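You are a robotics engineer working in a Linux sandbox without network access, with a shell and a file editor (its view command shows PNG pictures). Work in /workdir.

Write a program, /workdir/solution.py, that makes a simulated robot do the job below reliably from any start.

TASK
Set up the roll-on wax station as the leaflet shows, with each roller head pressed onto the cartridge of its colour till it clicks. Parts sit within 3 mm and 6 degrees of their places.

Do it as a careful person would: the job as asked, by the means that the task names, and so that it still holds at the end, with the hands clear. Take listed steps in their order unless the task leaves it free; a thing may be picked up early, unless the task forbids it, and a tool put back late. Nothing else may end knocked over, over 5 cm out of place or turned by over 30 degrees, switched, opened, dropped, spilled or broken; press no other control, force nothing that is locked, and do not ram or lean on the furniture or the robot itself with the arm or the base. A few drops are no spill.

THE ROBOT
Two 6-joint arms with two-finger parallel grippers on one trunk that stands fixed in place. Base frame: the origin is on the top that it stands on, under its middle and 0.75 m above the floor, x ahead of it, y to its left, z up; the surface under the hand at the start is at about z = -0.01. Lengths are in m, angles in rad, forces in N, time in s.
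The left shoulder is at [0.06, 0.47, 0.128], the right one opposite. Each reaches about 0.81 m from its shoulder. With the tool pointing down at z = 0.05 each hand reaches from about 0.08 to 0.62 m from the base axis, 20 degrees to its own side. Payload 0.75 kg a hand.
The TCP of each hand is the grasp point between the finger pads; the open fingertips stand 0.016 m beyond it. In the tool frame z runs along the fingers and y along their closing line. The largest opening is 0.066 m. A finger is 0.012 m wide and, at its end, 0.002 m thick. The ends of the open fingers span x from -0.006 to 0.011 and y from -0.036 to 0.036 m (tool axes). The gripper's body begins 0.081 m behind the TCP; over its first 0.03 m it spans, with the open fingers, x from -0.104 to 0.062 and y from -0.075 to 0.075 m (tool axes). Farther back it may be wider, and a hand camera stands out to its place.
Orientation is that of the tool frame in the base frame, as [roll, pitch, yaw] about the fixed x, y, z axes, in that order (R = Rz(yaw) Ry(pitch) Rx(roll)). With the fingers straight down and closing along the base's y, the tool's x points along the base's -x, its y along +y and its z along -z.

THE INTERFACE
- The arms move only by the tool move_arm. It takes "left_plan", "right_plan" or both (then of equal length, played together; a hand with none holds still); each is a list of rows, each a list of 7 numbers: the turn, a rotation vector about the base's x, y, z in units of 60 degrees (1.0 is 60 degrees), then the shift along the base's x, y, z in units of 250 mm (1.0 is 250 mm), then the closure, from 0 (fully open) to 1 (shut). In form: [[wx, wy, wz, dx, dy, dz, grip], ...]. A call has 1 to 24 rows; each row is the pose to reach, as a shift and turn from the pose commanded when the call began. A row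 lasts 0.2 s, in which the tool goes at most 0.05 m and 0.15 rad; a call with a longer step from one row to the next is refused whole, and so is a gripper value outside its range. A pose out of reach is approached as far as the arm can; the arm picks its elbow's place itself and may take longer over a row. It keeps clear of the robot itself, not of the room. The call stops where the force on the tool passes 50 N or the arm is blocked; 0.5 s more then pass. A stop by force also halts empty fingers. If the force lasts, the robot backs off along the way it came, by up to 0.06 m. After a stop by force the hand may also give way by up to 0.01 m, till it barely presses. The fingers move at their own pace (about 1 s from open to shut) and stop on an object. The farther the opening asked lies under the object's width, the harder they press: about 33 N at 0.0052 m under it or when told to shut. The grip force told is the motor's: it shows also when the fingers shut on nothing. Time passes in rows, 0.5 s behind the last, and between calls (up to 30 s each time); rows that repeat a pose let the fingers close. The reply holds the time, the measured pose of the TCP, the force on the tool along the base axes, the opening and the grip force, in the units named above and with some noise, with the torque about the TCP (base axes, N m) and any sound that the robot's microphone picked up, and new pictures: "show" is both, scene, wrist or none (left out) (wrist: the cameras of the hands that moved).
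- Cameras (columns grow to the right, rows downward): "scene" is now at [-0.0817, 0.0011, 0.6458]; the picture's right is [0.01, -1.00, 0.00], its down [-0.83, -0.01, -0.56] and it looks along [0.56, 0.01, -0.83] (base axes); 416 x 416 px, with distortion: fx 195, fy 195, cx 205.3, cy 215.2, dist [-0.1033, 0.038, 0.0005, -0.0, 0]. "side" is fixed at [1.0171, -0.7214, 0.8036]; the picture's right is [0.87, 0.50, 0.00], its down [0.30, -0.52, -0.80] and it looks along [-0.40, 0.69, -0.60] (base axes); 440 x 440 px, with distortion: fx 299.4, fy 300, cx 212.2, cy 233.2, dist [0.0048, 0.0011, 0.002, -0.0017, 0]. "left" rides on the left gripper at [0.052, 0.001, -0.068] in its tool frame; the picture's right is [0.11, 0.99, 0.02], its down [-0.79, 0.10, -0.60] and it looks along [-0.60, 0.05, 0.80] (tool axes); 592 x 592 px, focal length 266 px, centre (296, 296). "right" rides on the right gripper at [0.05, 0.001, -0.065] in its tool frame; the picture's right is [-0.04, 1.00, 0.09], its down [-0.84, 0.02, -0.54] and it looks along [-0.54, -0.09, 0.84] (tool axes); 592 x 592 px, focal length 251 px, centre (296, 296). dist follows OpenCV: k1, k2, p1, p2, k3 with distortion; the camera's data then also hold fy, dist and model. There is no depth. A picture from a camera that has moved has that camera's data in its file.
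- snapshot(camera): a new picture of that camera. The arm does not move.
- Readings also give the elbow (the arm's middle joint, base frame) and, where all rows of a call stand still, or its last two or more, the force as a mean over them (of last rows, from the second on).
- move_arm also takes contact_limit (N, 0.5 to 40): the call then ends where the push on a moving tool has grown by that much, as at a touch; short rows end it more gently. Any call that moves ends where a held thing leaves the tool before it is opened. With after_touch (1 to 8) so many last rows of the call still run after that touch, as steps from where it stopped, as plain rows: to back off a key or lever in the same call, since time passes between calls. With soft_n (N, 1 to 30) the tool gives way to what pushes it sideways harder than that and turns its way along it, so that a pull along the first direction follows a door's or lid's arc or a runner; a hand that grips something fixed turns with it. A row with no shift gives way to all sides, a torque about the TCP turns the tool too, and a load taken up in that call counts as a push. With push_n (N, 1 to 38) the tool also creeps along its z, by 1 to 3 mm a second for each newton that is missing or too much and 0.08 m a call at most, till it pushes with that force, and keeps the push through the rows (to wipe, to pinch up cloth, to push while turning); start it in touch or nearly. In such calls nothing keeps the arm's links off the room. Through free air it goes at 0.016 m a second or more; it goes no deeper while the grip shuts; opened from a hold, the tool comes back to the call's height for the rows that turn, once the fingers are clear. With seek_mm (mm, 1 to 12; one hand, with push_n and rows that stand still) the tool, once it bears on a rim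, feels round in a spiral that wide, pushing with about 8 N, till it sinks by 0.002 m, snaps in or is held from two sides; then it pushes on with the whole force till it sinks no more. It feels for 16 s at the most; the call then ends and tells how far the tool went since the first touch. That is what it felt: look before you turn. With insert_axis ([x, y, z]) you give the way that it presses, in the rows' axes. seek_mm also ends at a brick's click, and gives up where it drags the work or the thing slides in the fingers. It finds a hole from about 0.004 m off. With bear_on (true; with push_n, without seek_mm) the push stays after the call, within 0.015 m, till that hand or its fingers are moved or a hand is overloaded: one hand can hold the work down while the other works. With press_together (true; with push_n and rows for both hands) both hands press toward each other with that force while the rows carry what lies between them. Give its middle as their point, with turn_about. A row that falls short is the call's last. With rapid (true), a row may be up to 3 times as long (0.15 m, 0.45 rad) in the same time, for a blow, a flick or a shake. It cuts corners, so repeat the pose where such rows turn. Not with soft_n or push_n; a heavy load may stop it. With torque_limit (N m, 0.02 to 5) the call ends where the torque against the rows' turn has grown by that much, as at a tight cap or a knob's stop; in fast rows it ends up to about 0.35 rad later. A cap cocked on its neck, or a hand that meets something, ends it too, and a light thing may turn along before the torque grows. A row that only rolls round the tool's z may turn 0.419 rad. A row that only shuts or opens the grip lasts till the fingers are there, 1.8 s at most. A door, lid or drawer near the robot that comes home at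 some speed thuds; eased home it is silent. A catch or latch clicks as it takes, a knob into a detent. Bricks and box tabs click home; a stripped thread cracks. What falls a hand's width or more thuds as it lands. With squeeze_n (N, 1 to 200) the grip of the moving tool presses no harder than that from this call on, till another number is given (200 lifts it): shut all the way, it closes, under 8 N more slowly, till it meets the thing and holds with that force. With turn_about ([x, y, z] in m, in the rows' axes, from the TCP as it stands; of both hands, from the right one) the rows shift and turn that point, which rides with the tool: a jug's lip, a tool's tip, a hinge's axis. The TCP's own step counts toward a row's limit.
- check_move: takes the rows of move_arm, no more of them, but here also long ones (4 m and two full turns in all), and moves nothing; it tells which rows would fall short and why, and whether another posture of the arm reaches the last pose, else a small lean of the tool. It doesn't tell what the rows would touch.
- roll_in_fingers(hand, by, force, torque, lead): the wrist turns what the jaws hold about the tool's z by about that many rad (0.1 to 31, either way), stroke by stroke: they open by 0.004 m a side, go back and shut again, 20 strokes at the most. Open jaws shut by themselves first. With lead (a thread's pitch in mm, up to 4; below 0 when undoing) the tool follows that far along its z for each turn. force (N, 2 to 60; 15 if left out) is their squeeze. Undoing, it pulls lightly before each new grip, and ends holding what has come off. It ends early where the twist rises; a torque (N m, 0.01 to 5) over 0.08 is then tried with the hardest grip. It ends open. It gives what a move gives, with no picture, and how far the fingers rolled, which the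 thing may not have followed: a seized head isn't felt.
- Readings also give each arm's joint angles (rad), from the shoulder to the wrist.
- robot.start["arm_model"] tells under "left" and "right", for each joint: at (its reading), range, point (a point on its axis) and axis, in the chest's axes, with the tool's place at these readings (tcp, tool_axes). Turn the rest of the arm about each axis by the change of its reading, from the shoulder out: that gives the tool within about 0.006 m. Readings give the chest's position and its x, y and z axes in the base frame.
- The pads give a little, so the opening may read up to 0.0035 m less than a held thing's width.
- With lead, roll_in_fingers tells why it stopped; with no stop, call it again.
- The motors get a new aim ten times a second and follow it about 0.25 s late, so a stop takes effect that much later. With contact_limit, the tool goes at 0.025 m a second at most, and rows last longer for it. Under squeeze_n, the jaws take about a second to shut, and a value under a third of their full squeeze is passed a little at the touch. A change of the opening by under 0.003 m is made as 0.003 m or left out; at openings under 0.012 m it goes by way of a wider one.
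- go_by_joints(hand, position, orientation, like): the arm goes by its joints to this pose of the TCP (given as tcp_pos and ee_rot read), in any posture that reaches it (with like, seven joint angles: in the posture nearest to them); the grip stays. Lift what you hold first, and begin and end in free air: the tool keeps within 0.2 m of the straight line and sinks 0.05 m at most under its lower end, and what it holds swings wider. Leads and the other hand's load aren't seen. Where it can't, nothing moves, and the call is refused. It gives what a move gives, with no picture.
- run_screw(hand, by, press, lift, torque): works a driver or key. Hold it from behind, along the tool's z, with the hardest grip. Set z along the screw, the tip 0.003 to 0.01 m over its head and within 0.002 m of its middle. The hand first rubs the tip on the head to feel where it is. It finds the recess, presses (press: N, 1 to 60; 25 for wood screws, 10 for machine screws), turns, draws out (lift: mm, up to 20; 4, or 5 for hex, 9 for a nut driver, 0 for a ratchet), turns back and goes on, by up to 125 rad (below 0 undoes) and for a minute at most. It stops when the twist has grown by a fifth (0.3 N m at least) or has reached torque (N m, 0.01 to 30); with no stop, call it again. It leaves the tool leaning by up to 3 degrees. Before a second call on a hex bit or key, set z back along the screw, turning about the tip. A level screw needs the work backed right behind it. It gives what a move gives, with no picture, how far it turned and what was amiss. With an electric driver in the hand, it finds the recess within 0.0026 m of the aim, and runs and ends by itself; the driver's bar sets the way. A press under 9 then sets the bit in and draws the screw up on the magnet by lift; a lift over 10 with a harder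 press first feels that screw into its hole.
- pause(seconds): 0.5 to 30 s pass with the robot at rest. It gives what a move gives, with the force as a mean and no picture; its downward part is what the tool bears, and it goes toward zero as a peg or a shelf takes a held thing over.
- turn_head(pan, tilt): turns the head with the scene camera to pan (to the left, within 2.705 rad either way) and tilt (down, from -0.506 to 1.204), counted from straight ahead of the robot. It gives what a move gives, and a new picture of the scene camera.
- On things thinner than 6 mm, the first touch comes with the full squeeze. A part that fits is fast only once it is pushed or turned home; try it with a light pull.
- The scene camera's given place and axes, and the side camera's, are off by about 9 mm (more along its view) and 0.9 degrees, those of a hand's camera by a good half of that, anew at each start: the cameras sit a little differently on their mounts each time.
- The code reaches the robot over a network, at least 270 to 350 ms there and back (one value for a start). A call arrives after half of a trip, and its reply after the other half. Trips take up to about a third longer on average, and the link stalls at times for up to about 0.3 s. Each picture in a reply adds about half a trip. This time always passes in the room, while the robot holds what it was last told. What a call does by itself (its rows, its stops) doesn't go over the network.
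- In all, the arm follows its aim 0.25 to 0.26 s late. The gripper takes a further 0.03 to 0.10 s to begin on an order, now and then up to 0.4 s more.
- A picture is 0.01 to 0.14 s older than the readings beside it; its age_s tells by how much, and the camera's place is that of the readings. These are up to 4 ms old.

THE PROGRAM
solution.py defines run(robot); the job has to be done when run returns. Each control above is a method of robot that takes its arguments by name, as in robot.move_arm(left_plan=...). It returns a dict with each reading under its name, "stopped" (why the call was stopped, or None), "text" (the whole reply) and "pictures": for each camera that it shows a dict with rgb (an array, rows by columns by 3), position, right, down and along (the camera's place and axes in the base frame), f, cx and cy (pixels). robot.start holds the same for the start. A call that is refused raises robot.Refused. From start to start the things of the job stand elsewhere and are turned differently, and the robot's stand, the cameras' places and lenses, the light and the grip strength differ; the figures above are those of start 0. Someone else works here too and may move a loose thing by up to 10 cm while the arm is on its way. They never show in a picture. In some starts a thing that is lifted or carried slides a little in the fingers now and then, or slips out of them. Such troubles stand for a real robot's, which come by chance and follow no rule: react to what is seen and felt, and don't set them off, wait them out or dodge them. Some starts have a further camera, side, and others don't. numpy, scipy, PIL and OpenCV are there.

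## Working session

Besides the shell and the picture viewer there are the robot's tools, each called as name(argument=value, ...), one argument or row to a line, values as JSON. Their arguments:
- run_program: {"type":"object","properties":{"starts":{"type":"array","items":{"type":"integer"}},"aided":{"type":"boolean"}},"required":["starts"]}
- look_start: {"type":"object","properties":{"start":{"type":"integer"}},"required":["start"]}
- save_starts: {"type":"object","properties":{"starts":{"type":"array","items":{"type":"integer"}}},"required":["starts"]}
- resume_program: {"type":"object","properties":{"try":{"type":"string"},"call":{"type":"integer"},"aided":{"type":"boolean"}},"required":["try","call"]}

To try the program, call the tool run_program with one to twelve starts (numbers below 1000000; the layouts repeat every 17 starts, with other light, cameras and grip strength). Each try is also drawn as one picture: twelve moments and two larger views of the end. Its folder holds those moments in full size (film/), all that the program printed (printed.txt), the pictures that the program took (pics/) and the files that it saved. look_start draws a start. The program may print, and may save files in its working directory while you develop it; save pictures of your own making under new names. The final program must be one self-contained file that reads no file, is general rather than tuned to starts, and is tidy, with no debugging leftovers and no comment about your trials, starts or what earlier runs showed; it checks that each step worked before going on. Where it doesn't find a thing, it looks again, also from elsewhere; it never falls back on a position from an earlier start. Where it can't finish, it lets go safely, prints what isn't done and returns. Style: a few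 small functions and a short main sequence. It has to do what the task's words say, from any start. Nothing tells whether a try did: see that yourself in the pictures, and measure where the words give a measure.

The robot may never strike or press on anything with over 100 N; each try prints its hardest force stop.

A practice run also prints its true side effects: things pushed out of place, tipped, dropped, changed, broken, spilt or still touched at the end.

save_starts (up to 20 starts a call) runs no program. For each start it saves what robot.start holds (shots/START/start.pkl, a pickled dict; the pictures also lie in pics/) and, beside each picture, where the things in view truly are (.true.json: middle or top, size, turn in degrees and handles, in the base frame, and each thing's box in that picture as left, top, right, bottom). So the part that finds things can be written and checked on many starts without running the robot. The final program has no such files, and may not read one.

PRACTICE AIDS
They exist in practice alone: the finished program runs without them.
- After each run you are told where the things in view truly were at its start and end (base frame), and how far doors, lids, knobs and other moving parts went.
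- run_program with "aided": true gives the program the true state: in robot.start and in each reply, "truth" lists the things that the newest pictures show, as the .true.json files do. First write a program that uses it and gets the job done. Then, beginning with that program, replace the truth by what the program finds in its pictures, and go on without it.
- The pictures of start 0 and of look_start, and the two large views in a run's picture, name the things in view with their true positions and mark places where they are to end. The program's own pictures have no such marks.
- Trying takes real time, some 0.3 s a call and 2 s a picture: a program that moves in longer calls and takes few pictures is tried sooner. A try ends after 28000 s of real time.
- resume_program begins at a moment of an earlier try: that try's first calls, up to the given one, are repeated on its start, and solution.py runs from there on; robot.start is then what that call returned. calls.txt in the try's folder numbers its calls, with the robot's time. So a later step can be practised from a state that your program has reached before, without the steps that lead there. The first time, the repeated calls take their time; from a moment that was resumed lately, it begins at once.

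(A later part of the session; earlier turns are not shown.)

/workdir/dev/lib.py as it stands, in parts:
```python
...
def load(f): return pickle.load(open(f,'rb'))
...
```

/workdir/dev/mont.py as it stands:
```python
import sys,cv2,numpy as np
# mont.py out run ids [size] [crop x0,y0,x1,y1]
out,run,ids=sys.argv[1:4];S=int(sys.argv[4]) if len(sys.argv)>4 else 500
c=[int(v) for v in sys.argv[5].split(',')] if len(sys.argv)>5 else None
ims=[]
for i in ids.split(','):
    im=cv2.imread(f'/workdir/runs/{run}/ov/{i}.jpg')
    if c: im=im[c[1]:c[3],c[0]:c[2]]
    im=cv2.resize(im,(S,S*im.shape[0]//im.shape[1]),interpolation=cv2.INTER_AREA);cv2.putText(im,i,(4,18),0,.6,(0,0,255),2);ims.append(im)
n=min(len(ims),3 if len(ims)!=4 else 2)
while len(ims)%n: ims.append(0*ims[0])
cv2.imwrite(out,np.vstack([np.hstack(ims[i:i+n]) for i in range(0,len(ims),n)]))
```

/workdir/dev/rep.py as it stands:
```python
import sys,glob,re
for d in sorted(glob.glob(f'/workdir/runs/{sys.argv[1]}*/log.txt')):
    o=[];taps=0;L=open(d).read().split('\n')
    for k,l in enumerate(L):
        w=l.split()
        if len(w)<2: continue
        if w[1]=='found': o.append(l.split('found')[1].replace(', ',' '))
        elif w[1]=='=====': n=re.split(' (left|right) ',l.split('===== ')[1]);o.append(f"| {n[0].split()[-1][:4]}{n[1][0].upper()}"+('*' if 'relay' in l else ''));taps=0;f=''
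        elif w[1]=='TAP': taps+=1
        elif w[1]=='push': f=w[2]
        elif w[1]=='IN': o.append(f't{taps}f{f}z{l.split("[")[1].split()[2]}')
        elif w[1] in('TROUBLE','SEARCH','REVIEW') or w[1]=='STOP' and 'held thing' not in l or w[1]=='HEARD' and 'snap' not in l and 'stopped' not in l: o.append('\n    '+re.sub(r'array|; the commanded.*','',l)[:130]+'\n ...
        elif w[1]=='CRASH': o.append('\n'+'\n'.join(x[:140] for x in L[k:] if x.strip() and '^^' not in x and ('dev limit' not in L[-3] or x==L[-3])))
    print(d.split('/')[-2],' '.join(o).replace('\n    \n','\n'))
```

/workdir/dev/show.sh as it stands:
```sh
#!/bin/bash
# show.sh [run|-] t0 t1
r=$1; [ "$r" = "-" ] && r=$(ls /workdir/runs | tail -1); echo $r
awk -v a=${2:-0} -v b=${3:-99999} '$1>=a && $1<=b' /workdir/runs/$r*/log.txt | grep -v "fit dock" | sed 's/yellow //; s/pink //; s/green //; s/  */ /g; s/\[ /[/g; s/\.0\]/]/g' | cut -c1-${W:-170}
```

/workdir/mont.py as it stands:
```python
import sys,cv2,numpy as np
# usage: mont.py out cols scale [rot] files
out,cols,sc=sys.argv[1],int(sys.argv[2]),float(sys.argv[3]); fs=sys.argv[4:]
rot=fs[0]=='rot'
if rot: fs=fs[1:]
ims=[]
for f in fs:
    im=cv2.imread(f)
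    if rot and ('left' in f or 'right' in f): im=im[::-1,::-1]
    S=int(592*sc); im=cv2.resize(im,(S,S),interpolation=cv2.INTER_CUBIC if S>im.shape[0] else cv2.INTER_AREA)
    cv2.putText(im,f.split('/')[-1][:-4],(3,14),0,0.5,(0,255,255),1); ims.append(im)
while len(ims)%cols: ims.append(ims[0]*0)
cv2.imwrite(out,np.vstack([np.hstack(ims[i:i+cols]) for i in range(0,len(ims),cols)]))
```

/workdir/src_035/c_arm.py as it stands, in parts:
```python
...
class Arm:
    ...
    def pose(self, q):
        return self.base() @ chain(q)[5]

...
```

run_program(
  starts=[70,71,72,73,74],
)

```text
start 70: the program ran to its end; ended at 2061 s after 964 calls; force stops 0; side effects: none; picture: runs/038_start70/film.png
truly, at the start (base frame, m): wax strip carton middle [0.259, 0.255, 0.05], turned 94.0 degrees; roll-on warmer middle [0.319, 0.373, 0.042], turned -162.0 degrees; honey wax cartridge middle [0.397, -0.481, 0.047], turned -168.0 degrees; roller cover middle [0.288, 0.16, 0.03], turned 94.0 degrees; roll-on warmer middle [0.417, 0.382, 0.042], turned -33.0 degrees; rose wax cartridge middle [0.437, -0.18, 0.055], turned -29.0 degrees; roller cover middle [0.224, 0.155, 0.03], turned -86.0 degrees; roll-on warmer middle [0.439, 0.102, 0.05], turned -91.0 degrees; aloe wax cartridge middle [0.516, -0.361, 0.047], turned 111.0 degrees; roller cover middle [0.136, 0.0, 0.022], turned -19.0 degrees; wide roller head middle [0.313, -0.325, 0.019], turned 86.0 degrees; medium roller head middle [0.237, -0.494, 0.007], turned 158.0 degrees; narrow roller head middle [0.299, -0.238, 0.019], turned 87.0 degrees; wax warmer dock middle [0.335, -0.06, 0.022], turned -86.0 degrees; wax kit board middle [0.335, -0.06, 0.006], turned -86.0 degrees; wax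 station leaflet middle [0.605, -0.09, 0.129], turned -88.0 degrees
truly, at the end (base frame, m): wax strip carton middle [0.368, -0.058, 0.065], turned 93.0 degrees; roll-on warmer middle [0.325, -0.14, 0.065], turned 94.0 degrees; honey wax cartridge middle [0.315, 0.019, 0.084], turned -87.0 degrees; roller cover middle [0.314, 0.019, 0.137], turned 93.0 degrees; roll-on warmer middle [0.319, -0.061, 0.065], turned -86.0 degrees; rose wax cartridge middle [0.32, -0.06, 0.084], turned 94.0 degrees; roller cover middle [0.319, -0.06, 0.137], turned -86.0 degrees; roll-on warmer middle [0.315, 0.019, 0.065], turned -87.0 degrees; aloe wax cartridge middle [0.324, -0.14, 0.084], turned 94.0 degrees; roller cover middle [0.325, -0.139, 0.137], turned -86.0 degrees; wide roller head middle [0.315, 0.018, 0.143], turned -86.0 degrees; medium roller head middle [0.32, -0.06, 0.143], turned -86.0 degrees; narrow roller head middle [0.324, -0.14, 0.143], turned 94.0 degrees
The warmer: the left arm DROPPED on purpose.
The warmer: it is no longer where it was seen.
The warmer: the left arm DROPPED on purpose.
The warmer: the right arm DROPPED on purpose.
The yellow cartridge: the right arm DROPPED on purpose.
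The yellow head: it is no longer where it was seen.
The wax station is set up.

start 71: the program ran to its end; ended at 2219 s after 952 calls; force stops 0; side effects: none; picture: runs/038_start71/film.png
truly, at the start (base frame, m): wax strip carton middle [0.351, 0.395, 0.053], turned 83.0 degrees; roll-on warmer middle [0.46, -0.321, 0.053], turned -44.0 degrees; honey wax cartridge middle [0.532, 0.441, 0.058], turned 73.0 degrees; roller cover middle [0.382, 0.284, 0.031], turned -20.0 degrees; roll-on warmer middle [0.544, 0.309, 0.053], turned 34.0 degrees; rose wax cartridge middle [0.415, -0.148, 0.058], turned 83.0 degrees; roller cover middle [0.294, 0.297, 0.031], turned -97.0 degrees; roll-on warmer middle [0.497, 0.128, 0.053], turned 26.0 degrees; aloe wax cartridge middle [0.332, -0.313, 0.058], turned 73.0 degrees; roller cover middle [0.255, -0.009, 0.031], turned 12.0 degrees; wide roller head middle [0.286, -0.217, 0.02], turned -97.0 degrees; medium roller head middle [0.276, -0.301, 0.02], turned -97.0 degrees; narrow roller head middle [0.321, -0.127, 0.02], turned -96.0 degrees; wax warmer dock middle [0.368, 0.048, 0.024], turned -97.0 degrees; wax kit board middle [0.368, 0.048, 0.007], turned -97.0 degrees; wax station leaflet middle [0.63, -0.053, 0.128], turned -96.0 degrees
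truly, at the end (base frame, m): wax strip carton middle [0.404, 0.043, 0.069], turned 83.0 degrees; roll-on warmer middle [0.342, -0.036, 0.069], turned 83.0 degrees; honey wax cartridge middle [0.363, 0.134, 0.09], turned -97.0 degrees; roller cover middle [0.426, 0.383, 0.019], turned -28.0 degrees; roll-on warmer middle [0.352, 0.048, 0.069], turned -97.0 degrees; rose wax cartridge middle [0.353, 0.048, 0.09], turned 83.0 degrees; roller cover middle [0.294, 0.297, 0.031], turned -97.0 degrees; roll-on warmer middle [0.364, 0.134, 0.069], turned 83.0 degrees; aloe wax cartridge middle [0.342, -0.037, 0.09], turned 83.0 degrees; roller cover middle [0.256, -0.01, 0.031], turned 12.0 degrees; wide roller head middle [0.365, 0.145, 0.161], turned -97.0 degrees; medium roller head middle [0.276, -0.302, 0.02], turned -97.0 degrees; narrow roller head middle [0.321, -0.128, 0.02], turned -96.0 degrees
The warmer: the left arm DROPPED on purpose.
The warmer: it is not in sight.
The warmer: the left arm DROPPED on purpose.
The warmer: the left arm DROPPED on purpose.
The yellow head: the right arm DROPPED on purpose.
The yellow head: neither hand can get at it.
The yellow head: neither hand can get at it.
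The yellow head: neither hand can get at it.
The yellow head: it is not in sight.
The yellow head: it tipped in the fingers when it was pushed.
The yellow head: it has not come home in its place.
Not finished: the work on the yellow head kept failing. Not fitted: yellow head, pink head, green head, cover, cover, cover.

start 72: the program ran to its end; ended at 3603 s after 2272 calls; force stops 0; side effects: wax cover0 is still touched; picture: runs/038_start72/film.png
truly, at the start (base frame, m): wax strip carton middle [0.226, 0.309, 0.053], turned 96.0 degrees; roll-on warmer middle [0.366, 0.364, 0.053], turned 173.0 degrees; honey wax cartridge middle [0.361, -0.366, 0.058], turned 135.0 degrees; roller cover middle [0.276, 0.211, 0.031], turned 96.0 degrees; roll-on warmer middle [0.405, 0.292, 0.053], turned 174.0 degrees; rose wax cartridge middle [0.435, -0.059, 0.058], turned -26.0 degrees; roller cover middle [0.138, 0.353, 0.031], turned -9.0 degrees; roll-on warmer middle [0.412, 0.032, 0.053], turned 100.0 degrees; aloe wax cartridge middle [0.485, -0.282, 0.058], turned 131.0 degrees; roller cover middle [0.135, -0.108, 0.012], turned 122.0 degrees; wide roller head middle [0.319, -0.284, 0.02], turned 103.0 degrees; medium roller head middle [0.295, -0.22, 0.02], turned -85.0 degrees; narrow roller head middle [0.313, -0.378, 0.02], turned -81.0 degrees; wax warmer dock middle [0.32, -0.018, 0.024], turned -84.0 degrees; wax station leaflet middle [0.582, 0.011, 0.129], turned -83.0 degrees; wax kit board middle [0.32, -0.018, 0.007], turned -84.0 degrees
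truly, at the end (base frame, m): wax strip carton middle [0.357, -0.017, 0.068], turned 96.0 degrees; roll-on warmer middle [0.306, -0.023, 0.068], turned 96.0 degrees; honey wax cartridge middle [0.298, 0.062, 0.089], turned -84.0 degrees; roller cover middle [0.331, 0.2, 0.033], turned -160.0 degrees; roll-on warmer middle [0.298, 0.061, 0.068], turned 96.0 degrees; rose wax cartridge middle [0.306, -0.023, 0.089], turned 96.0 degrees; roller cover middle [0.306, -0.023, 0.144], turned 96.0 degrees; roll-on warmer middle [0.316, -0.106, 0.068], turned 96.0 degrees; aloe wax cartridge middle [0.316, -0.106, 0.089], turned -84.0 degrees; roller cover middle [0.316, -0.105, 0.144], turned -84.0 degrees; wide roller head middle [0.298, 0.062, 0.15], turned 97.0 degrees; medium roller head middle [0.306, -0.023, 0.15], turned 96.0 degrees; narrow roller head middle [0.316, -0.106, 0.15], turned -84.0 degrees; wax warmer dock middle [0.322, -0.02, 0.024], turned -84.0 degrees; wax kit board middle [0.322, -0.019, 0.007], turned -84.0 degrees; wax station leaflet middle [0.582, 0.011, 0.129], turned -83.0 degrees
The green head: it is no longer where it was seen.
The green head: the right arm DROPPED on purpose.
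The cover: the left arm DROPPED on purpose.
The cover: the left arm stopped in row 6 (left hand): the held thing left the tool; the commanded pose is now the measured one.
The cover: it is no longer where it was seen.
The cover: the left arm DROPPED on purpose.
The cover: the left arm DROPPED on purpose.
The cover: it does not go into its seat.
The cover: it does not go into its seat.
The cover: it does not go into its seat.
The cover: it does not go into its seat.
The cover: it does not go into its seat.
dev abort

start 73: the program ran to its end; ended at 2114 s after 952 calls; force stops 0; side effects: wax aloe is still touched; wax cover1 is still touched; picture: runs/038_start73/film.png
truly, at the start (base frame, m): wax strip carton middle [0.29, 0.247, 0.046], turned -92.0 degrees; roll-on warmer middle [0.328, 0.356, 0.038], turned -144.0 degrees; honey wax cartridge middle [0.446, -0.168, 0.05], turned -165.0 degrees; roller cover middle [0.316, 0.105, 0.025], turned -122.0 degrees; roll-on warmer middle [0.479, 0.191, 0.046], turned -63.0 degrees; rose wax cartridge middle [0.313, -0.425, 0.05], turned -168.0 degrees; roller cover middle [0.243, 0.148, 0.025], turned -92.0 degrees; roll-on warmer middle [0.441, -0.019, 0.046], turned 144.0 degrees; aloe wax cartridge middle [0.535, -0.468, 0.002], turned -91.0 degrees; roller cover middle [0.12, -0.115, 0.017], turned 25.0 degrees; wide roller head middle [0.287, -0.354, 0.014], turned 89.0 degrees; medium roller head middle [0.207, -0.52, 0.001], turned 86.0 degrees; narrow roller head middle [0.294, -0.272, 0.014], turned 73.0 degrees; wax warmer dock middle [0.334, -0.085, 0.017], turned -92.0 degrees; wax kit board middle [0.334, -0.085, 0.001], turned -92.0 degrees; wax station leaflet middle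 [0.605, -0.108, 0.123], turned -92.0 degrees
truly, at the end (base frame, m): wax strip carton middle [0.369, -0.086, 0.061], turned 88.0 degrees; roll-on warmer middle [0.316, -0.166, 0.061], turned 88.0 degrees; honey wax cartridge middle [0.323, -0.002, 0.081], turned -92.0 degrees; roller cover middle [0.316, 0.105, 0.025], turned -122.0 degrees; roll-on warmer middle [0.319, -0.084, 0.061], turned -91.0 degrees; rose wax cartridge middle [0.319, -0.084, 0.081], turned -91.0 degrees; roller cover middle [0.247, 0.148, 0.026], turned -93.0 degrees; roll-on warmer middle [0.323, -0.001, 0.061], turned -92.0 degrees; aloe wax cartridge middle [0.141, 0.204, 0.002], turned -148.0 degrees; roller cover middle [0.12, -0.115, 0.017], turned 25.0 degrees; wide roller head middle [0.287, -0.354, 0.014], turned 89.0 degrees; medium roller head middle [0.207, -0.52, 0.001], turned 86.0 degrees; narrow roller head middle [0.294, -0.272, 0.014], turned 73.0 degrees; wax warmer dock middle [0.334, -0.085, 0.017], turned -92.0 degrees; wax kit board middle [0.334, -0.085, 0.001], turned -92.0 degrees
The warmer: the left arm DROPPED on purpose.
The warmer: the dock is not where it was seen.
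The warmer: the left arm cannot get there.
The warmer: the left arm cannot get there.
The warmer: the right arm cannot get there.
Freeing the right hand: the right arm DROPPED on purpose.
The warmer: the right arm cannot get there.
The warmer: the right arm cannot get there.
Freeing the right hand: the right arm DROPPED on purpose.
The warmer: the right arm cannot get there.
The warmer: the right arm cannot get there.
Freeing the right hand: the right arm DROPPED on purpose.
The green cartridge: it is no longer where it was seen.
The green cartridge: the fingers missed it and shut to 49 mm.
dev abort

start 74: the program ran to its end; ended at 2582 s after 1136 calls; force stops 0; side effects: none; picture: runs/038_start74/film.png
truly, at the start (base frame, m): wax strip carton middle [0.293, 0.255, 0.051], turned 89.0 degrees; roll-on warmer middle [0.382, 0.309, 0.051], turned 129.0 degrees; honey wax cartridge middle [0.34, -0.355, 0.056], turned -84.0 degrees; roller cover middle [0.32, 0.152, 0.03], turned 81.0 degrees; roll-on warmer middle [0.399, 0.252, 0.051], turned -150.0 degrees; rose wax cartridge middle [0.443, -0.073, 0.056], turned 100.0 degrees; roller cover middle [0.25, 0.158, 0.03], turned -91.0 degrees; roll-on warmer middle [0.382, 0.135, 0.051], turned -1.0 degrees; aloe wax cartridge middle [0.451, -0.322, 0.056], turned 88.0 degrees; roller cover middle [0.136, -0.101, 0.023], turned 140.0 degrees; wide roller head middle [0.264, -0.492, 0.007], turned -8.0 degrees; medium roller head middle [0.297, -0.379, 0.02], turned 86.0 degrees; narrow roller head middle [0.311, -0.239, 0.02], turned 89.0 degrees; wax warmer dock middle [0.345, -0.067, 0.023], turned -91.0 degrees; wax kit board middle [0.345, -0.067, 0.007], turned -91.0 degrees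; wax station leaflet middle [0.61, -0.065, 0.129], turned -91.0 degrees
truly, at the end (base frame, m): wax strip carton middle [0.379, -0.068, 0.066], turned 89.0 degrees; roll-on warmer middle [0.331, 0.014, 0.066], turned 89.0 degrees; honey wax cartridge middle [0.33, 0.014, 0.085], turned 89.0 degrees; roller cover middle [0.33, -0.067, 0.139], turned -91.0 degrees; roll-on warmer middle [0.331, -0.067, 0.066], turned 89.0 degrees; rose wax cartridge middle [0.33, -0.067, 0.085], turned -91.0 degrees; roller cover middle [0.33, 0.015, 0.139], turned -91.0 degrees; roll-on warmer middle [0.33, -0.147, 0.066], turned -91.0 degrees; aloe wax cartridge middle [0.33, -0.147, 0.085], turned -90.0 degrees; roller cover middle [0.33, -0.146, 0.139], turned 90.0 degrees; wide roller head middle [0.33, 0.014, 0.145], turned 89.0 degrees; medium roller head middle [0.33, -0.067, 0.145], turned -91.0 degrees; narrow roller head middle [0.33, -0.147, 0.145], turned 90.0 degrees
The warmer: the left arm DROPPED on purpose.
The yellow cartridge: the right arm DROPPED on purpose.
The pink cartridge: the right arm DROPPED on purpose.
The green cartridge: it is no longer where it was seen.
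The green cartridge: the left arm DROPPED on purpose.
The cover: it is no longer where it was seen.
The cover: it tipped in the fingers when it was pushed.
The wax station is set up.
```

```bash
cd /workdir; python3 dev/rep.py 038_start7[123] | cut -c1-200
```

```text
038_start71  [74 69 80 69 76 70 85 79 76 81 78 68 67] | cartL t1f4z0.49 | warmR t1f12z0.68 | warmL t1f7z0.6 | warmL 
    424 HEARD heard: thud
    426 STOP DROPPED on purpose [2.3 -2.6 1.5] 0.0 [0.33 0.17 0.31]
    427 TROUBLE warmer the left arm DROPPED on purpose
    496 SEARCH NEAR warmer [0.33 0.18 0.27] False
    496 TROUBLE warmer it is not in sight
    526 SEARCH TABLE
    | warmL 
    705 STOP DROPPED on purpose [0.8 1.0 -1.9] 0.0 [0.37 0.34 0.1]
    706 TROUBLE warmer the left arm DROPPED on purpose
    756 SEARCH NEAR warmer [0.36 0.29 0.09] (([0.37, 0.29, 0.04]), ([-1, -0, -0]), 81)
    | warmL 
    827 STOP DROPPED on purpose [-2.5 2.6 -0.7] 0.0 [0.36 0.15 0.18]
    828 TROUBLE warmer the left arm DROPPED on purpose
    t0fz17.5 
    911 SEARCH NEAR warmer [0.36 0.14 0.13] (([0.36, 0.14, 0.09]), ([0, -0, 1]), 80)
    | warmL t1f11z0.74 | cartL t1f19z-0.02 | cartR t2f17z0.71 | cartR t1f23z0.18 | headR 
    1328 HEARD heard: thud
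    1330 STOP DROPPED on purpose [-3.1 -5.7 -2.0] 0.0 [0.38 0.06 0.23]
    1331 TROUBLE yellow head the right arm DROPPED on purpose
    1402 SEARCH NEAR yellow head [0.38 0.07 0.22] (([0.46, 0.12, 0.02]), ([0.01, 0.94, -0.33]), 69)
    1402 TROUBLE yellow head neither hand can get at it
    1415 TROUBLE yellow head neither hand can get at it
    1424 TROUBLE yellow head neither hand can get at it
    | headL* | headL* 
    1518 REVIEW lost yellow head [0.09] [87.0] #104
    1574 SEARCH NEAR yellow head [0.27 0.13 0.02] False
    1574 TROUBLE yellow head it is not in sight
    1610 SEARCH TABLE
    | headL 
    1877 TROUBLE yellow head it tipped in the fingers when it was pushed
    1913 HEARD left hand out of reach, approached as far as the arm can: row 7 (row 7: joint 5 at its end (1 is at the shoulder); shor
    1913 STOP None [-0.1 1.7 -0.1] 0.0365 [0.15 0.04 0.05]
    | headL 
    1921 REVIEW lost yellow head [0.27] [120.0] #140
    1975 SEARCH NEAR yellow head [0.15 0.06 0.01] (([0.16, 0.08, 0.03]), ([-0.01, 0.01, 1]), 63)
    | headL t11f38z5.2 
    2204 TROUBLE yellow head it has not come home in its place
   
038_start72  [80 75 73 73 88 71 83 81 74 81 86 77 69] | cartL t1f4z0.03 | warmR t1f7z-0 | warmL t1f12z0.68 | warmL t1f11z0.56 | cartR t1f9z-0.16 | cartR t1f15z0.14 | cartR t2f11z0.44 | headR t3f7z0.95
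    913 TROUBLE green head it is no longer where it was seen
    966 SEARCH NEAR green head [0.31 -0.38 0.02] (([0.38, -0.32, 0.02]), ([-0, -0.01, 1]), 77)
    | headR* 
    1011 STOP DROPPED on purpose [1.3 0.4 -1.3] 0.0 [0.3 -0.29 0.07]
    1012 TROUBLE green head the right arm DROPPED on purpose
    1067 SEARCH NEAR green head [0.3 -0.29 0.07] (([0.3, -0.29, 0.02]), ([-0.01, -0, 1]), 76)
    | headR t2f11z1.1 | coveL 
    1206 HEARD heard: thud
    1209 STOP DROPPED on purpose [-0.9 1.2 -0.3] 0.0 [0.29 0.19 0.16]
    1210 TROUBLE cover the left arm DROPPED on purpose
    1274 SEARCH NEAR cover [0.29 0.18 0.14] (([0.23, 0.15, 0.02]), ([0.01, 1, 0.01]), 75)
    | coveR* | coveR t2f5z0.25 | coveL* 
    1584 TROUBLE cover the left arm stopped in row 6 (left hand): the held thing left the tool
    1635 SEARCH NEAR cover [0.24 0.29 0.1] (([0.17, 0.37, 0.02]), ([0, 1, -0.01]), 78)
    | coveL* | coveL* 
    1757 TROUBLE cover it is no longer where it was seen
    1811 SEARCH NEAR cover [0.33 0.31 0.02] (([0.32, 0.31, 0.02]), ([-0, 1, 0.02]), 71)
    | coveL* | coveL 
    1909 HEARD heard: thud
    1912 STOP DROPPED on purpose [0.3 0.1 -0.1] 0.0 [0.35 0.05 0.26]
    1913 TROUBLE cover the left arm DROPPED on purpose
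    1970 SEARCH NEAR cover [0.35 0.05 0.24] (([0.43, 0.16, 0.04]), ([1, 0.01, -0.01]), 71)
    | coveL* | coveL t2f5z0.72 | coveL* 
    2149 STOP DROPPED on purpose [3.3 -3.3 -1.0] 0.0 [0.4 0.19 0.1]
    2150 TROUBLE cover the left arm DROPPED on purpose
    2208 SEARCH NEAR cover [0.41 0.2 0.09] (([0.37, 0.16, 0.03]), ([-0, 0.01, 1]), 70)
    | coveL 
    2450 TROUBLE cover it does not go into its seat
    | coveR 
    2719 TROUBLE cover it does not go into its seat
    | coveR 
    2986 TROUBLE cover it does not go into its seat
    | coveR* | coveL 
    3319 TROUBLE cover it does not go into its seat
    | coveL 
    3586 TROUBLE cover it does not go into its seat
3603 CRASH dev limit
038_start73  [81 64 78 70 78 69 83 82 81 83 84 76 75] | cartL t1f4z0.24 | warmL 
    271 STOP DROPPED on purpose [-3.6 5.9 -1.7] 0.0 [0.3 -0.14 0.17]
    272 TROUBLE warmer the left arm DROPPED on purpose
    337 SEARCH NEAR warmer [0.3 -0.14 0.12] False
    | warmL 
    396 TROUBLE warmer the dock is not where it was seen
    420 SEARCH TABLE
    | warmL 
    600 TROUBLE warmer the left arm cannot get there
    | warmL 
    657 TROUBLE warmer the left arm cannot get there
    | warmR 
    713 TROUBLE warmer the right arm cannot get there
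    725 STOP DROPPED on purpose [-0.1 -3.1 -1.8] 0.0 [0.14 -0.2 0.13]
    726 TROUBLE recover the right arm DROPPED on purpose
    777 SEARCH NEAR warmer [0.14 -0.2 0.09] (([0.14, -0.2, 0.04]), ([-0, 0, 1]), 84)
    | warmR 
    803 TROUBLE warmer the right arm cannot get there
    | warmR 
    847 TROUBLE warmer the right arm cannot get there
    864 HEARD heard: thud
    866 STOP DROPPED on purpose [-0.7 0.2 0.7] 0.0 [0.22 -0.06 0.18]
    867 TROUBLE recover the right arm DROPPED on purpose
    932 SEARCH NEAR warmer [0.22 -0.06 0.13] (([0.26, -0.01, 0.05]), ([0.44, -0.79, 0.43]), 81)
    | warmL* | warmR 
    1032 TROUBLE warmer the right arm cannot get there
    | warmR 
    1069 TROUBLE warmer the right arm cannot get there
    1079 HEARD heard: thud
    1082 STOP DROPPED on purpose [1.7 6.1 1.1] 0.0 [0.18 0.05 0.22]
    1082 TROUBLE recover the right arm DROPPED on purpose
    1153 SEARCH NEAR warmer [0.18 0.05 0.17] (([0.12, 0.04, 0.01]), ([0, 1, -0]), 87)
    | warmR* | warmR t1f7z0.7 | warmL* | warmL* | warmR t1f11z0.48 | warmL* | warmL t1f7z0.55 | cartR t2f10z2.2 | cartR t1f11z0.86 | cartR* | cartR* 
    1965 TROUBLE green cartridge it is no longer where it was seen
    2041 SEARCH NEAR green cartridge [0.13 0.13 0] (([0.13, 0.2, 0]), ([0.01, 1, -0]), 80)
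    | cartR* 
2113 CRASH dev limit
```

```bash
cd /workdir && W=120 dev/show.sh 038_start72 2090 2300 | grep -v " over \[\|settled\|down \[.*\] \[.*\] \[" | head -32;  W=140 dev/show.sh 038_start71 1400 1880 | grep -v " over \[\|settled\|down \[.*\] \[.*\] \[\|track" | head -60
```

```text
038_start72
2108 track warmer [0.65 0 0.25 0.02 0.04 -0.05] [29.9 23.7 42.4] [39.0 27.0 62] #181
2108 fit cover [0.52 -0.23 0.72 0 -0.09 0.12] 0.80 0.80 [53.0 56.0 72] #182
2108 IN PLACE cover [0.56 -0.23 0.72 0 -0.09 0.12] 0.8
2108 ===== cover left relay [0.32 0.29] lean 90 cost 8.2 width 0.029 tilt [5.6 6.3]
2132 fit cover [0.09 -0.27 -0.22 0.01 -0.04 -0.12] 0.79 0.79 [39] #183
2132 fit cover [-0.04 -0.13 -0.39 0.02 -0.06 0.06] 0.83 0.83 [46.0 40] #184
2137 at grip [-0.6 0.54 0.01 -0.06 -0.08 0.27]
2139 gripped 0.0293 0.0294 17.0 [-1.4 -0.33 -0.81 -0.15 -0.17 0.13]
2141 hand cover [0.12 0.18 -0.15 -0.04 0.34 -0.01] 0.79 0.79 81 #185
2149 STOP DROPPED on purpose [3.3 -3.3 -1] 0.0 [0.4 0.19 0.1]
2150 TROUBLE cover the left arm DROPPED on purpose
2208 SEARCH NEAR cover [0.41 0.2 0.09] (array([0.37, 0.16, 0.03]), array([-0, 0.01, 1]), 70)
2208 ===== cover left direct cost 1.7 width 0.029 tilt [6.2 6]
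2220 fit cover [-0.28 -0.18 -0.31 0.01 0.02 -0.19] 0.75 0.75 [52] #186
2220 fit cover [-0.05 0.23 -0.37 0.02 0.03 0.26] 0.81 0.81 [58.0 52] #187
2225 at grip [-0.95 -0.28 0.01 0.09 -0.11 -0.11]
2227 gripped 0.0293 0.0294 17.1 [-0.14 -0.42 0.13 0.05 0.13 -0.1]
2229 hand cover [-0.21 0.1 -0.4 -0.16 -0.12 0.01] 0.69 0.69 121 #188
2239 hand cover [0.44 0.16 -0.24 0.08 -0.27 0.01] 0.83 0.83 41 #189
2239 track warmer [0.51 0.43 0.02 -0.02 0.02 -0.14] [6.7] [11] #191
2248 TAP cover 0 [0 0] [-2.1 -2.1 16.2 -1.1 2.2 0.2] [-0.5 2.3 25.6] droop 0.0 0.0293 17.0
2250 hand cover [-0.02 0.15 -0.27 0.27 1.5 -0.07] 0.81 0.81 41 #192
2250 track warmer [0.65 0.5 0.03 -0.02 0.03 -0.2] [7.1] [11] #194
2258 TAP cover 1 [-0 0] [-2.6 -1.9 16.0 -1.2 2.5 0.22] [0.1 2.0 29] droop 0.0 0.0293 16.6
2260 hand cover [-0.01 -0.02 0.11 0.16 1.8 -0] 0.77 0.77 81 #195
2260 track warmer [0.64 0.49 0.03 -0.02 0.03 -0.19] [8] [11] #197
2268 TAP cover 2 [0 -0] [-3.6 -1.5 15.6 -1.1 2.5 0.05] [0.4 1.6 28.6] droop 0.0 0.0293 16.9
2270 hand cover [0.12 -0.07 -0.31 0.05 1.6 0.06] 0.74 0.74 81 #198
2270 track warmer [0.71 0.5 0.03 -0.02 0.03 -0.19] [7.1] [11] #200
2278 TAP cover 3 [0 0] [-3.5 -1.6 15.9 -1.0 2.3 -0.06] [0.4 1.1 28] droop 0.0 0.0293 16.3
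2280 hand cover [-0.09 -0.1 -0.21 0.07 1.5 0.04] 0.78 0.78 81 #201
038_start71
1402 SEARCH NEAR head [0.38 0.07 0.22] (array([0.46, 0.12, 0.02]), array([0.01, 0.94, -0.33]), 69)
1402 TROUBLE head neither hand can get at it
1415 TROUBLE head neither hand can get at it
1424 TROUBLE head neither hand can get at it
1432 ===== head left relay RESCUE[0.46 0.12] lean 109 cost 6.4 width 0.051 tilt [13.1 13.1]
1444 fit head [-0.22 0.54 0.01 -0.01 -0 0.02] 0.70 0.70 [56] #99
1444 fit head [0.18 -0.03 0.09 0 -0.01 -0.21] 0.69 0.69 [108.0 56] #100
1452 at grip [1.8 0.64 1.1 -0.13 -0.33 0.21]
1454 gripped 0.0544 0.0515 32.8 [-0.95 -2.3 0.73 -0.19 -0.03 -0.49]
1456 hand head [-2.0 0.26 -13.4 -0.01 -6.4 -0.13] 0.30 0.31 321 #101
1471 hand head [0.15 0.09 0.02 0.02 0.12 -0.01] 0.44 0.44 321 #102
1477 hand head [-0.3 0.01 -0.15 -0 0.03 -0.01] 0.32 0.32 321 #103
1482 put down [4.2 3.7 4.8 -0.83 -0.9 1.4] [-1.2 7.5 9.3]
1488 ===== head left relay [0.17 0.15] lean 109 cost 24.9 width 0.051 tilt [30.1 40.9]
1518 REVIEW lost head [0.09] [87] #104
1574 SEARCH NEAR head [0.27 0.13 0.02] False
1574 TROUBLE head it is not in sight
1610 SEARCH TABLE
1740 fit head [-0.08 -0.07 -0.03 -0.03 -0.01 0.2] 0.74 0.74 [81.0 102.0 0 0 0 0 0 0 110.0 0 124.0 0 0 110.0 119.0 109.0 112.0 102.0 0 131.0 
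1740 fit head [-0.21 -0.12 -0.09 0 0 -0.05] 0.72 0.72 [0 30.0 0 0 0 0 0 0 76.0 0 94.0 0 0 67.0 58.0 119.0 66.0 63.0 0 132.0 133.0 68.0 0 0 0
1740 fit cover [-0.15 -0.04 -0.1 -0.02 -0.02 -0.01] 0.76 0.76 [45.0 72.0 36.0 18.0 72.0 46.0 72.0 45.0 58.0 0 47.0 0 0 58.0 69.0 72.0 14.0 5
1740 fit cover [-0.23 -0 0.15 -0.07 -0.05 0.01] 0.74 0.74 [72.0 72.0 72.0 72.0 0 72.0 0 20.0 0 58.0 0 46.0 66.0 26.0 12.0 53.0 0 0 0 23.0 0 
1740 fit cover [-0.2 -0.09 0.26 0.1 -0.07 0.01] 0.78 0.78 [56.0 25.0 59.0 58.0 11.0 38.0 72.0 0 0 72.0 0 72.0 72.0 32.6 0 13.0 0 72.0 57.0 6
1740 ===== head left direct cost 2.0 width 0.024 tilt [13.0 6]
1767 fit head [-0.06 -0.14 -0.15 -0 0.02 -0.16] 0.57 0.57 [109] #110
1767 fit head [0.04 0.03 -0.09 -0.01 0.04 0.01] 0.61 0.61 [116.0 109] #111
1771 at grip [0.23 0.39 -0.14 -0.09 -0.15 0.12]
1772 gripped 0.0236 0.0238 32.6 [-0.27 0.48 -0.72 -0.17 -0.07 0.25]
1775 hand head [-0.42 -0.03 0.11 0.06 0.07 0.16] 0.46 0.46 321 #112
1781 hand head [4.0 -0.05 1.4 -0.22 -2.1 0.07] 0.45 0.46 321 #113
1792 TAP head 0 [0 0] [2.4 2.0 4.1 1.2 -1.1 0.07] [-0.6 -0.1 20] droop 4.0 0.0229 33.1
1794 hand head [-0.01 -0.5 0.25 -0 0.02 -0.08] 0.42 0.42 321 #117
1801 TAP head 1 [-0 0] [0.28 3.0 4.2 0.77 -0.8 0.54] [-1.2 -0.5 17.4] droop 4.0 0.0229 32.8
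1802 hand head [0.1 0.06 0.66 -0.25 7.7 -0.78] 0.43 0.43 321 #121
1813 TAP head 2 [0 -0] [1.1 0.86 3.6 0.72 -0.79 0.22] [-0.8 1.9 17.7] droop 4.0 0.0227 33.6
1815 hand head [-2.8 0.7 -4.7 0.26 21.1 -0] 0.36 0.41 321 #125
1830 TAP head 3 [0 0] [3.5 1.6 8.1 1.0 -1.5 0.25] [-1.9 2.1 19.4] droop 4.0 0.0225 33.0
1832 hand head [1.6 0.63 0.96 0.23 2.5 0.11] 0.32 0.33 321 #129
1842 TAP head 4 [-0.59 -0.1] [1.9 2.0 6.7 0.72 -1.3 0.33] [0 1.7 17.1] droop 4.0 0.0225 33.1
1844 hand head [8.6 0.17 -3.5 0.07 6.7 0.08] 0.32 0.37 321 #133
1855 TAP head 5 [0.72 -0.46] [2.9 0.88 3.2 0.57 -1.1 0.27] [-0.7 3.9 14.3] droop 4.0 0.0225 32.8
1857 push 3 [0.97 0.57 10.3 0.15 -0.99 0.04] [-2.8 3.2 11.6] [0 0]
1859 push 7 [1.1 0.16 10.4 -0.1 -0.68 0.2] [1.4 1.0 14.6] [0 0]
1860 push 11 [0.98 -0.1 10.1 -0.24 -0.67 0.3] [0.6 2.5 18.5] [-0 0.05]
1862 push 15 [0.93 -0.08 10.1 -0.24 -0.66 0.48] [2.6 1.0 23] [-0 0.05]
1864 push 19 [0.86 -0.35 10.0 -0.42 -0.65 0.44] [1.3 1.4 25.6] [-0 0.05]
1865 push 23 [0.9 -0.56 10.0 -0.46 -0.65 0.4] [1.3 0 28.6] [-0 0.05]
1867 push 27 [0.81 -1.1 10.0 -0.55 -0.76 0.44] [3.3 -0.8 33.2] [-0 0.05]
1869 push 31 [0.73 -1.4 9.9 -0.72 -0.75 0.35] [1.7 1.1 32.6] [0.2 0.12]
1870 push 35 [0.75 -1.6 9.8 -0.72 -0.75 0.35] [1.5 -1.1 37.8] [0.55 0.21]
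1872 push 39 [0.79 -1.8 9.4 -0.73 -0.75 0.46] [2.7 -1.8 40] [0.97 0.3]
1874 push 43 [0.6 -2.1 8.9 -0.62 -0.65 0.03] [-0.2 -0.7 41.1] [1.5 0.41]
1876 push 45 [0.5 -2.0 8.9 -0.61 -0.65 0.03] [0.8 -1.6 44.5] [2.4 0.46]
1877 hand head [7.5 -0.09 -6.2 -0.1 8.1 0.03] 0.19 0.37 321 #137
1877 PUSHED 10.430271118199231 7.461856293144672
1877 TROUBLE head it tipped in the fingers when it was pushed
```

```bash
cd /workdir && python3 dev/mont.py v/a.png 038_start71 99,101,103,104,111,112 500; python3 dev/mont.py v/b.png 038_start72 184,187,188 500; python3 -c "
import cv2,numpy as np
cv2.imwrite('v/m.png',np.vstack([cv2.imread('v/a.png'),cv2.imread('v/b.png')]))"
```

```text
(no output)
```

View /workdir/v/m.png

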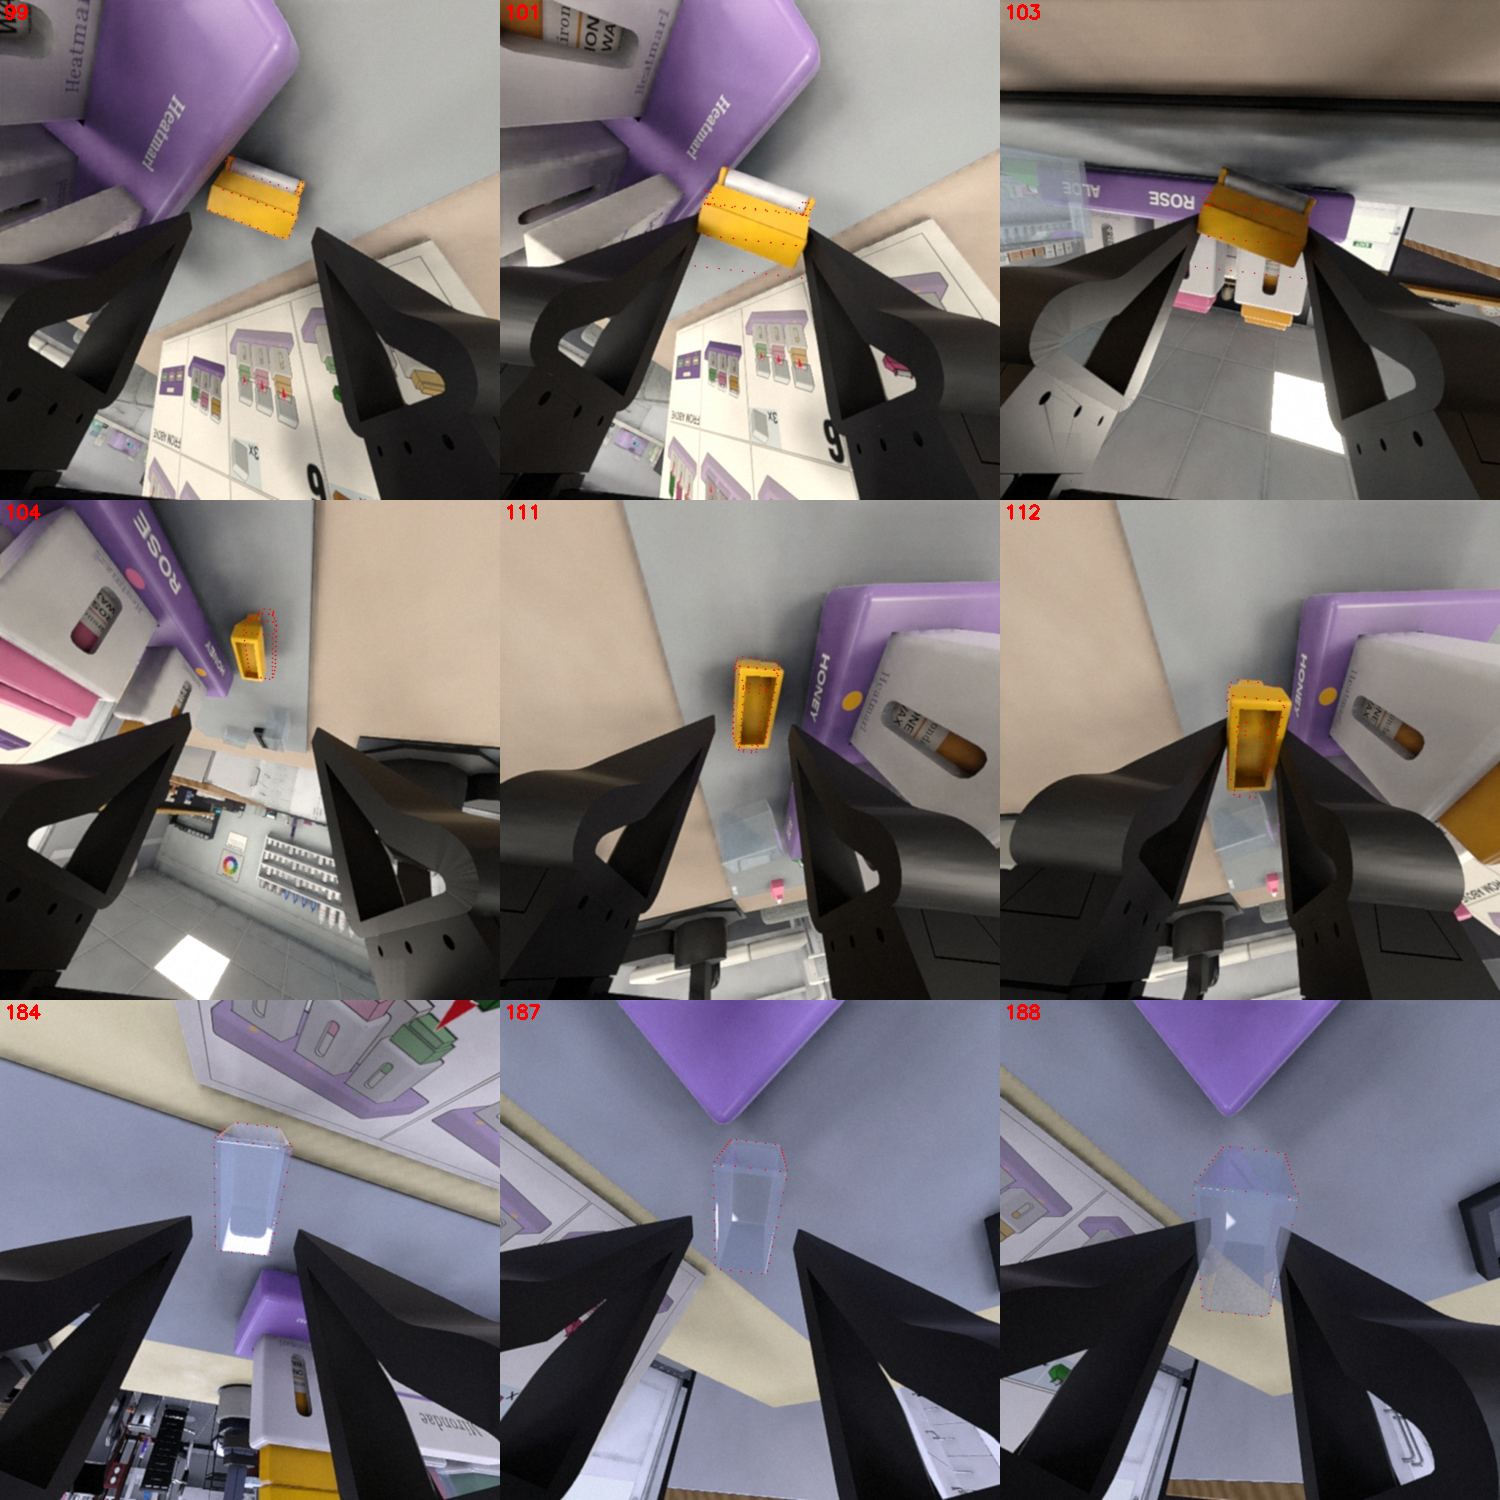

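```bash
cd /workdir && W=250 dev/show.sh 038_start73 1860 2120 | grep -v " over \[\|settled\|down \[.*\] \[.*\] \[" | head -32; tail -12 runs/038_start73/calls.txt | cut -c1-200; cd dev; cat > t.py <<'E'
from lib import *
import glob
f=sorted(glob.glob('/workdir/runs/038_start73/st/*'),key=lambda f:float(f.split('/')[-1][:-4]))
for g in f:
    if 560<float(g.split('/')[-1][:-4])<680:
        sc,_=load(g);print(g[-10:],[(p.pose[:3,3],p.pose[2,:3]) for p in sc.parts if p.kind=='warmer' and p.pose is not None])
sc,views=load('/workdir/runs/038_start73/near_337.pkl')
cv2.imwrite('/workdir/v/m.png',np.vstack([np.hstack([cv2.resize(v.rgb[...,::-1],(380,380)) for v in views[i:i+4]]) for i in (0,4)]))
E
python3 t.py
```

```text
038_start73
1890 fit cartridge [-0.26 -0.43 -0.01 0 -0.01 0.02] 0.74 0.74 [44] #139
1890 fit cartridge [0.03 0.13 0.02 0 -0.02 0.03] 0.80 0.80 [93.0 44] #140
1894 at grip [0.16 0.19 -0.26 0.01 0.09 0.2]
1896 gripped 0.0486 0.0496 24.1 [-1.7 0.04 -1.7 -0.11 0.49 0.19]
1898 hand cartridge [1.9 -0.15 0.21 -0.05 0.81 -0.04] 0.52 0.63 161 #141
1909 hand cartridge [-0 0.01 -0.02 0.02 0 -0.02] 0.66 0.66 121 #142
1914 hand cartridge [-0.01 -0.05 0.03 -0.01 -0.03 0.04] 0.62 0.62 161 #143
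1917 put down [-1.7 0.98 1.9 0.27 -0.08 0.14] [2.3 4.0 10.1]
1923 ===== cartridge right relay [0.22 -0.12] lean 0 cost 14.6 width 0.050 tilt [35.7 54.2]
1965 fit cartridge [0.13 0.16 0.12 0 -0 -0.03] 0.18 0.18 [68] #144
1965 TROUBLE cartridge it is no longer where it was seen
2041 SEARCH NEAR cartridge [0.13 0.13 0] (array([0.13, 0.2, 0]), array([0.01, 1, -0]), 80)
2041 ===== cartridge right relay [0.22 -0.11] lean 0 cost 14.9 width 0.050 tilt [24.2 66.2]
2103 fit cartridge [-0.14 -0.21 0.01 0.01 -0 0.32] 0.78 0.78 [48] #145
2103 fit cartridge [-0.29 0.06 0.56 0.01 -0 -0.21] 0.83 0.83 [85.0 47] #146
2112 at grip [-6.2 2.4 2.4 0.39 0.06 0.52]
2113 gripped 0.0486 0.0496 24.1 [6.1 -1.9 -3.6 -0.44 0.25 -0.87]
2113 CRASH dev limit
941 2093.1 s move_arm
942 2098.7 s move_arm
943 2101.7 s move_arm
944 2103.1 s move_arm
945 2103.4 s snapshot
946 2104.8 s move_arm
947 2106.0 s move_arm
948 2107.8 s move_arm
949 2109.1 s move_arm
950 2110.3 s move_arm
951 2111.5 s move_arm
952 2113.4 s move_arm
/629.5.pkl [(array([0.36, 0.27, 0.05]), array([ 0., -0.,  1.])), (array([0.15, 0.21, 0.04]), array([ 0., -0.,  1.])), (array([ 0.35, -0.16,  0.06]), array([-0.,  1., -0.]))]
```

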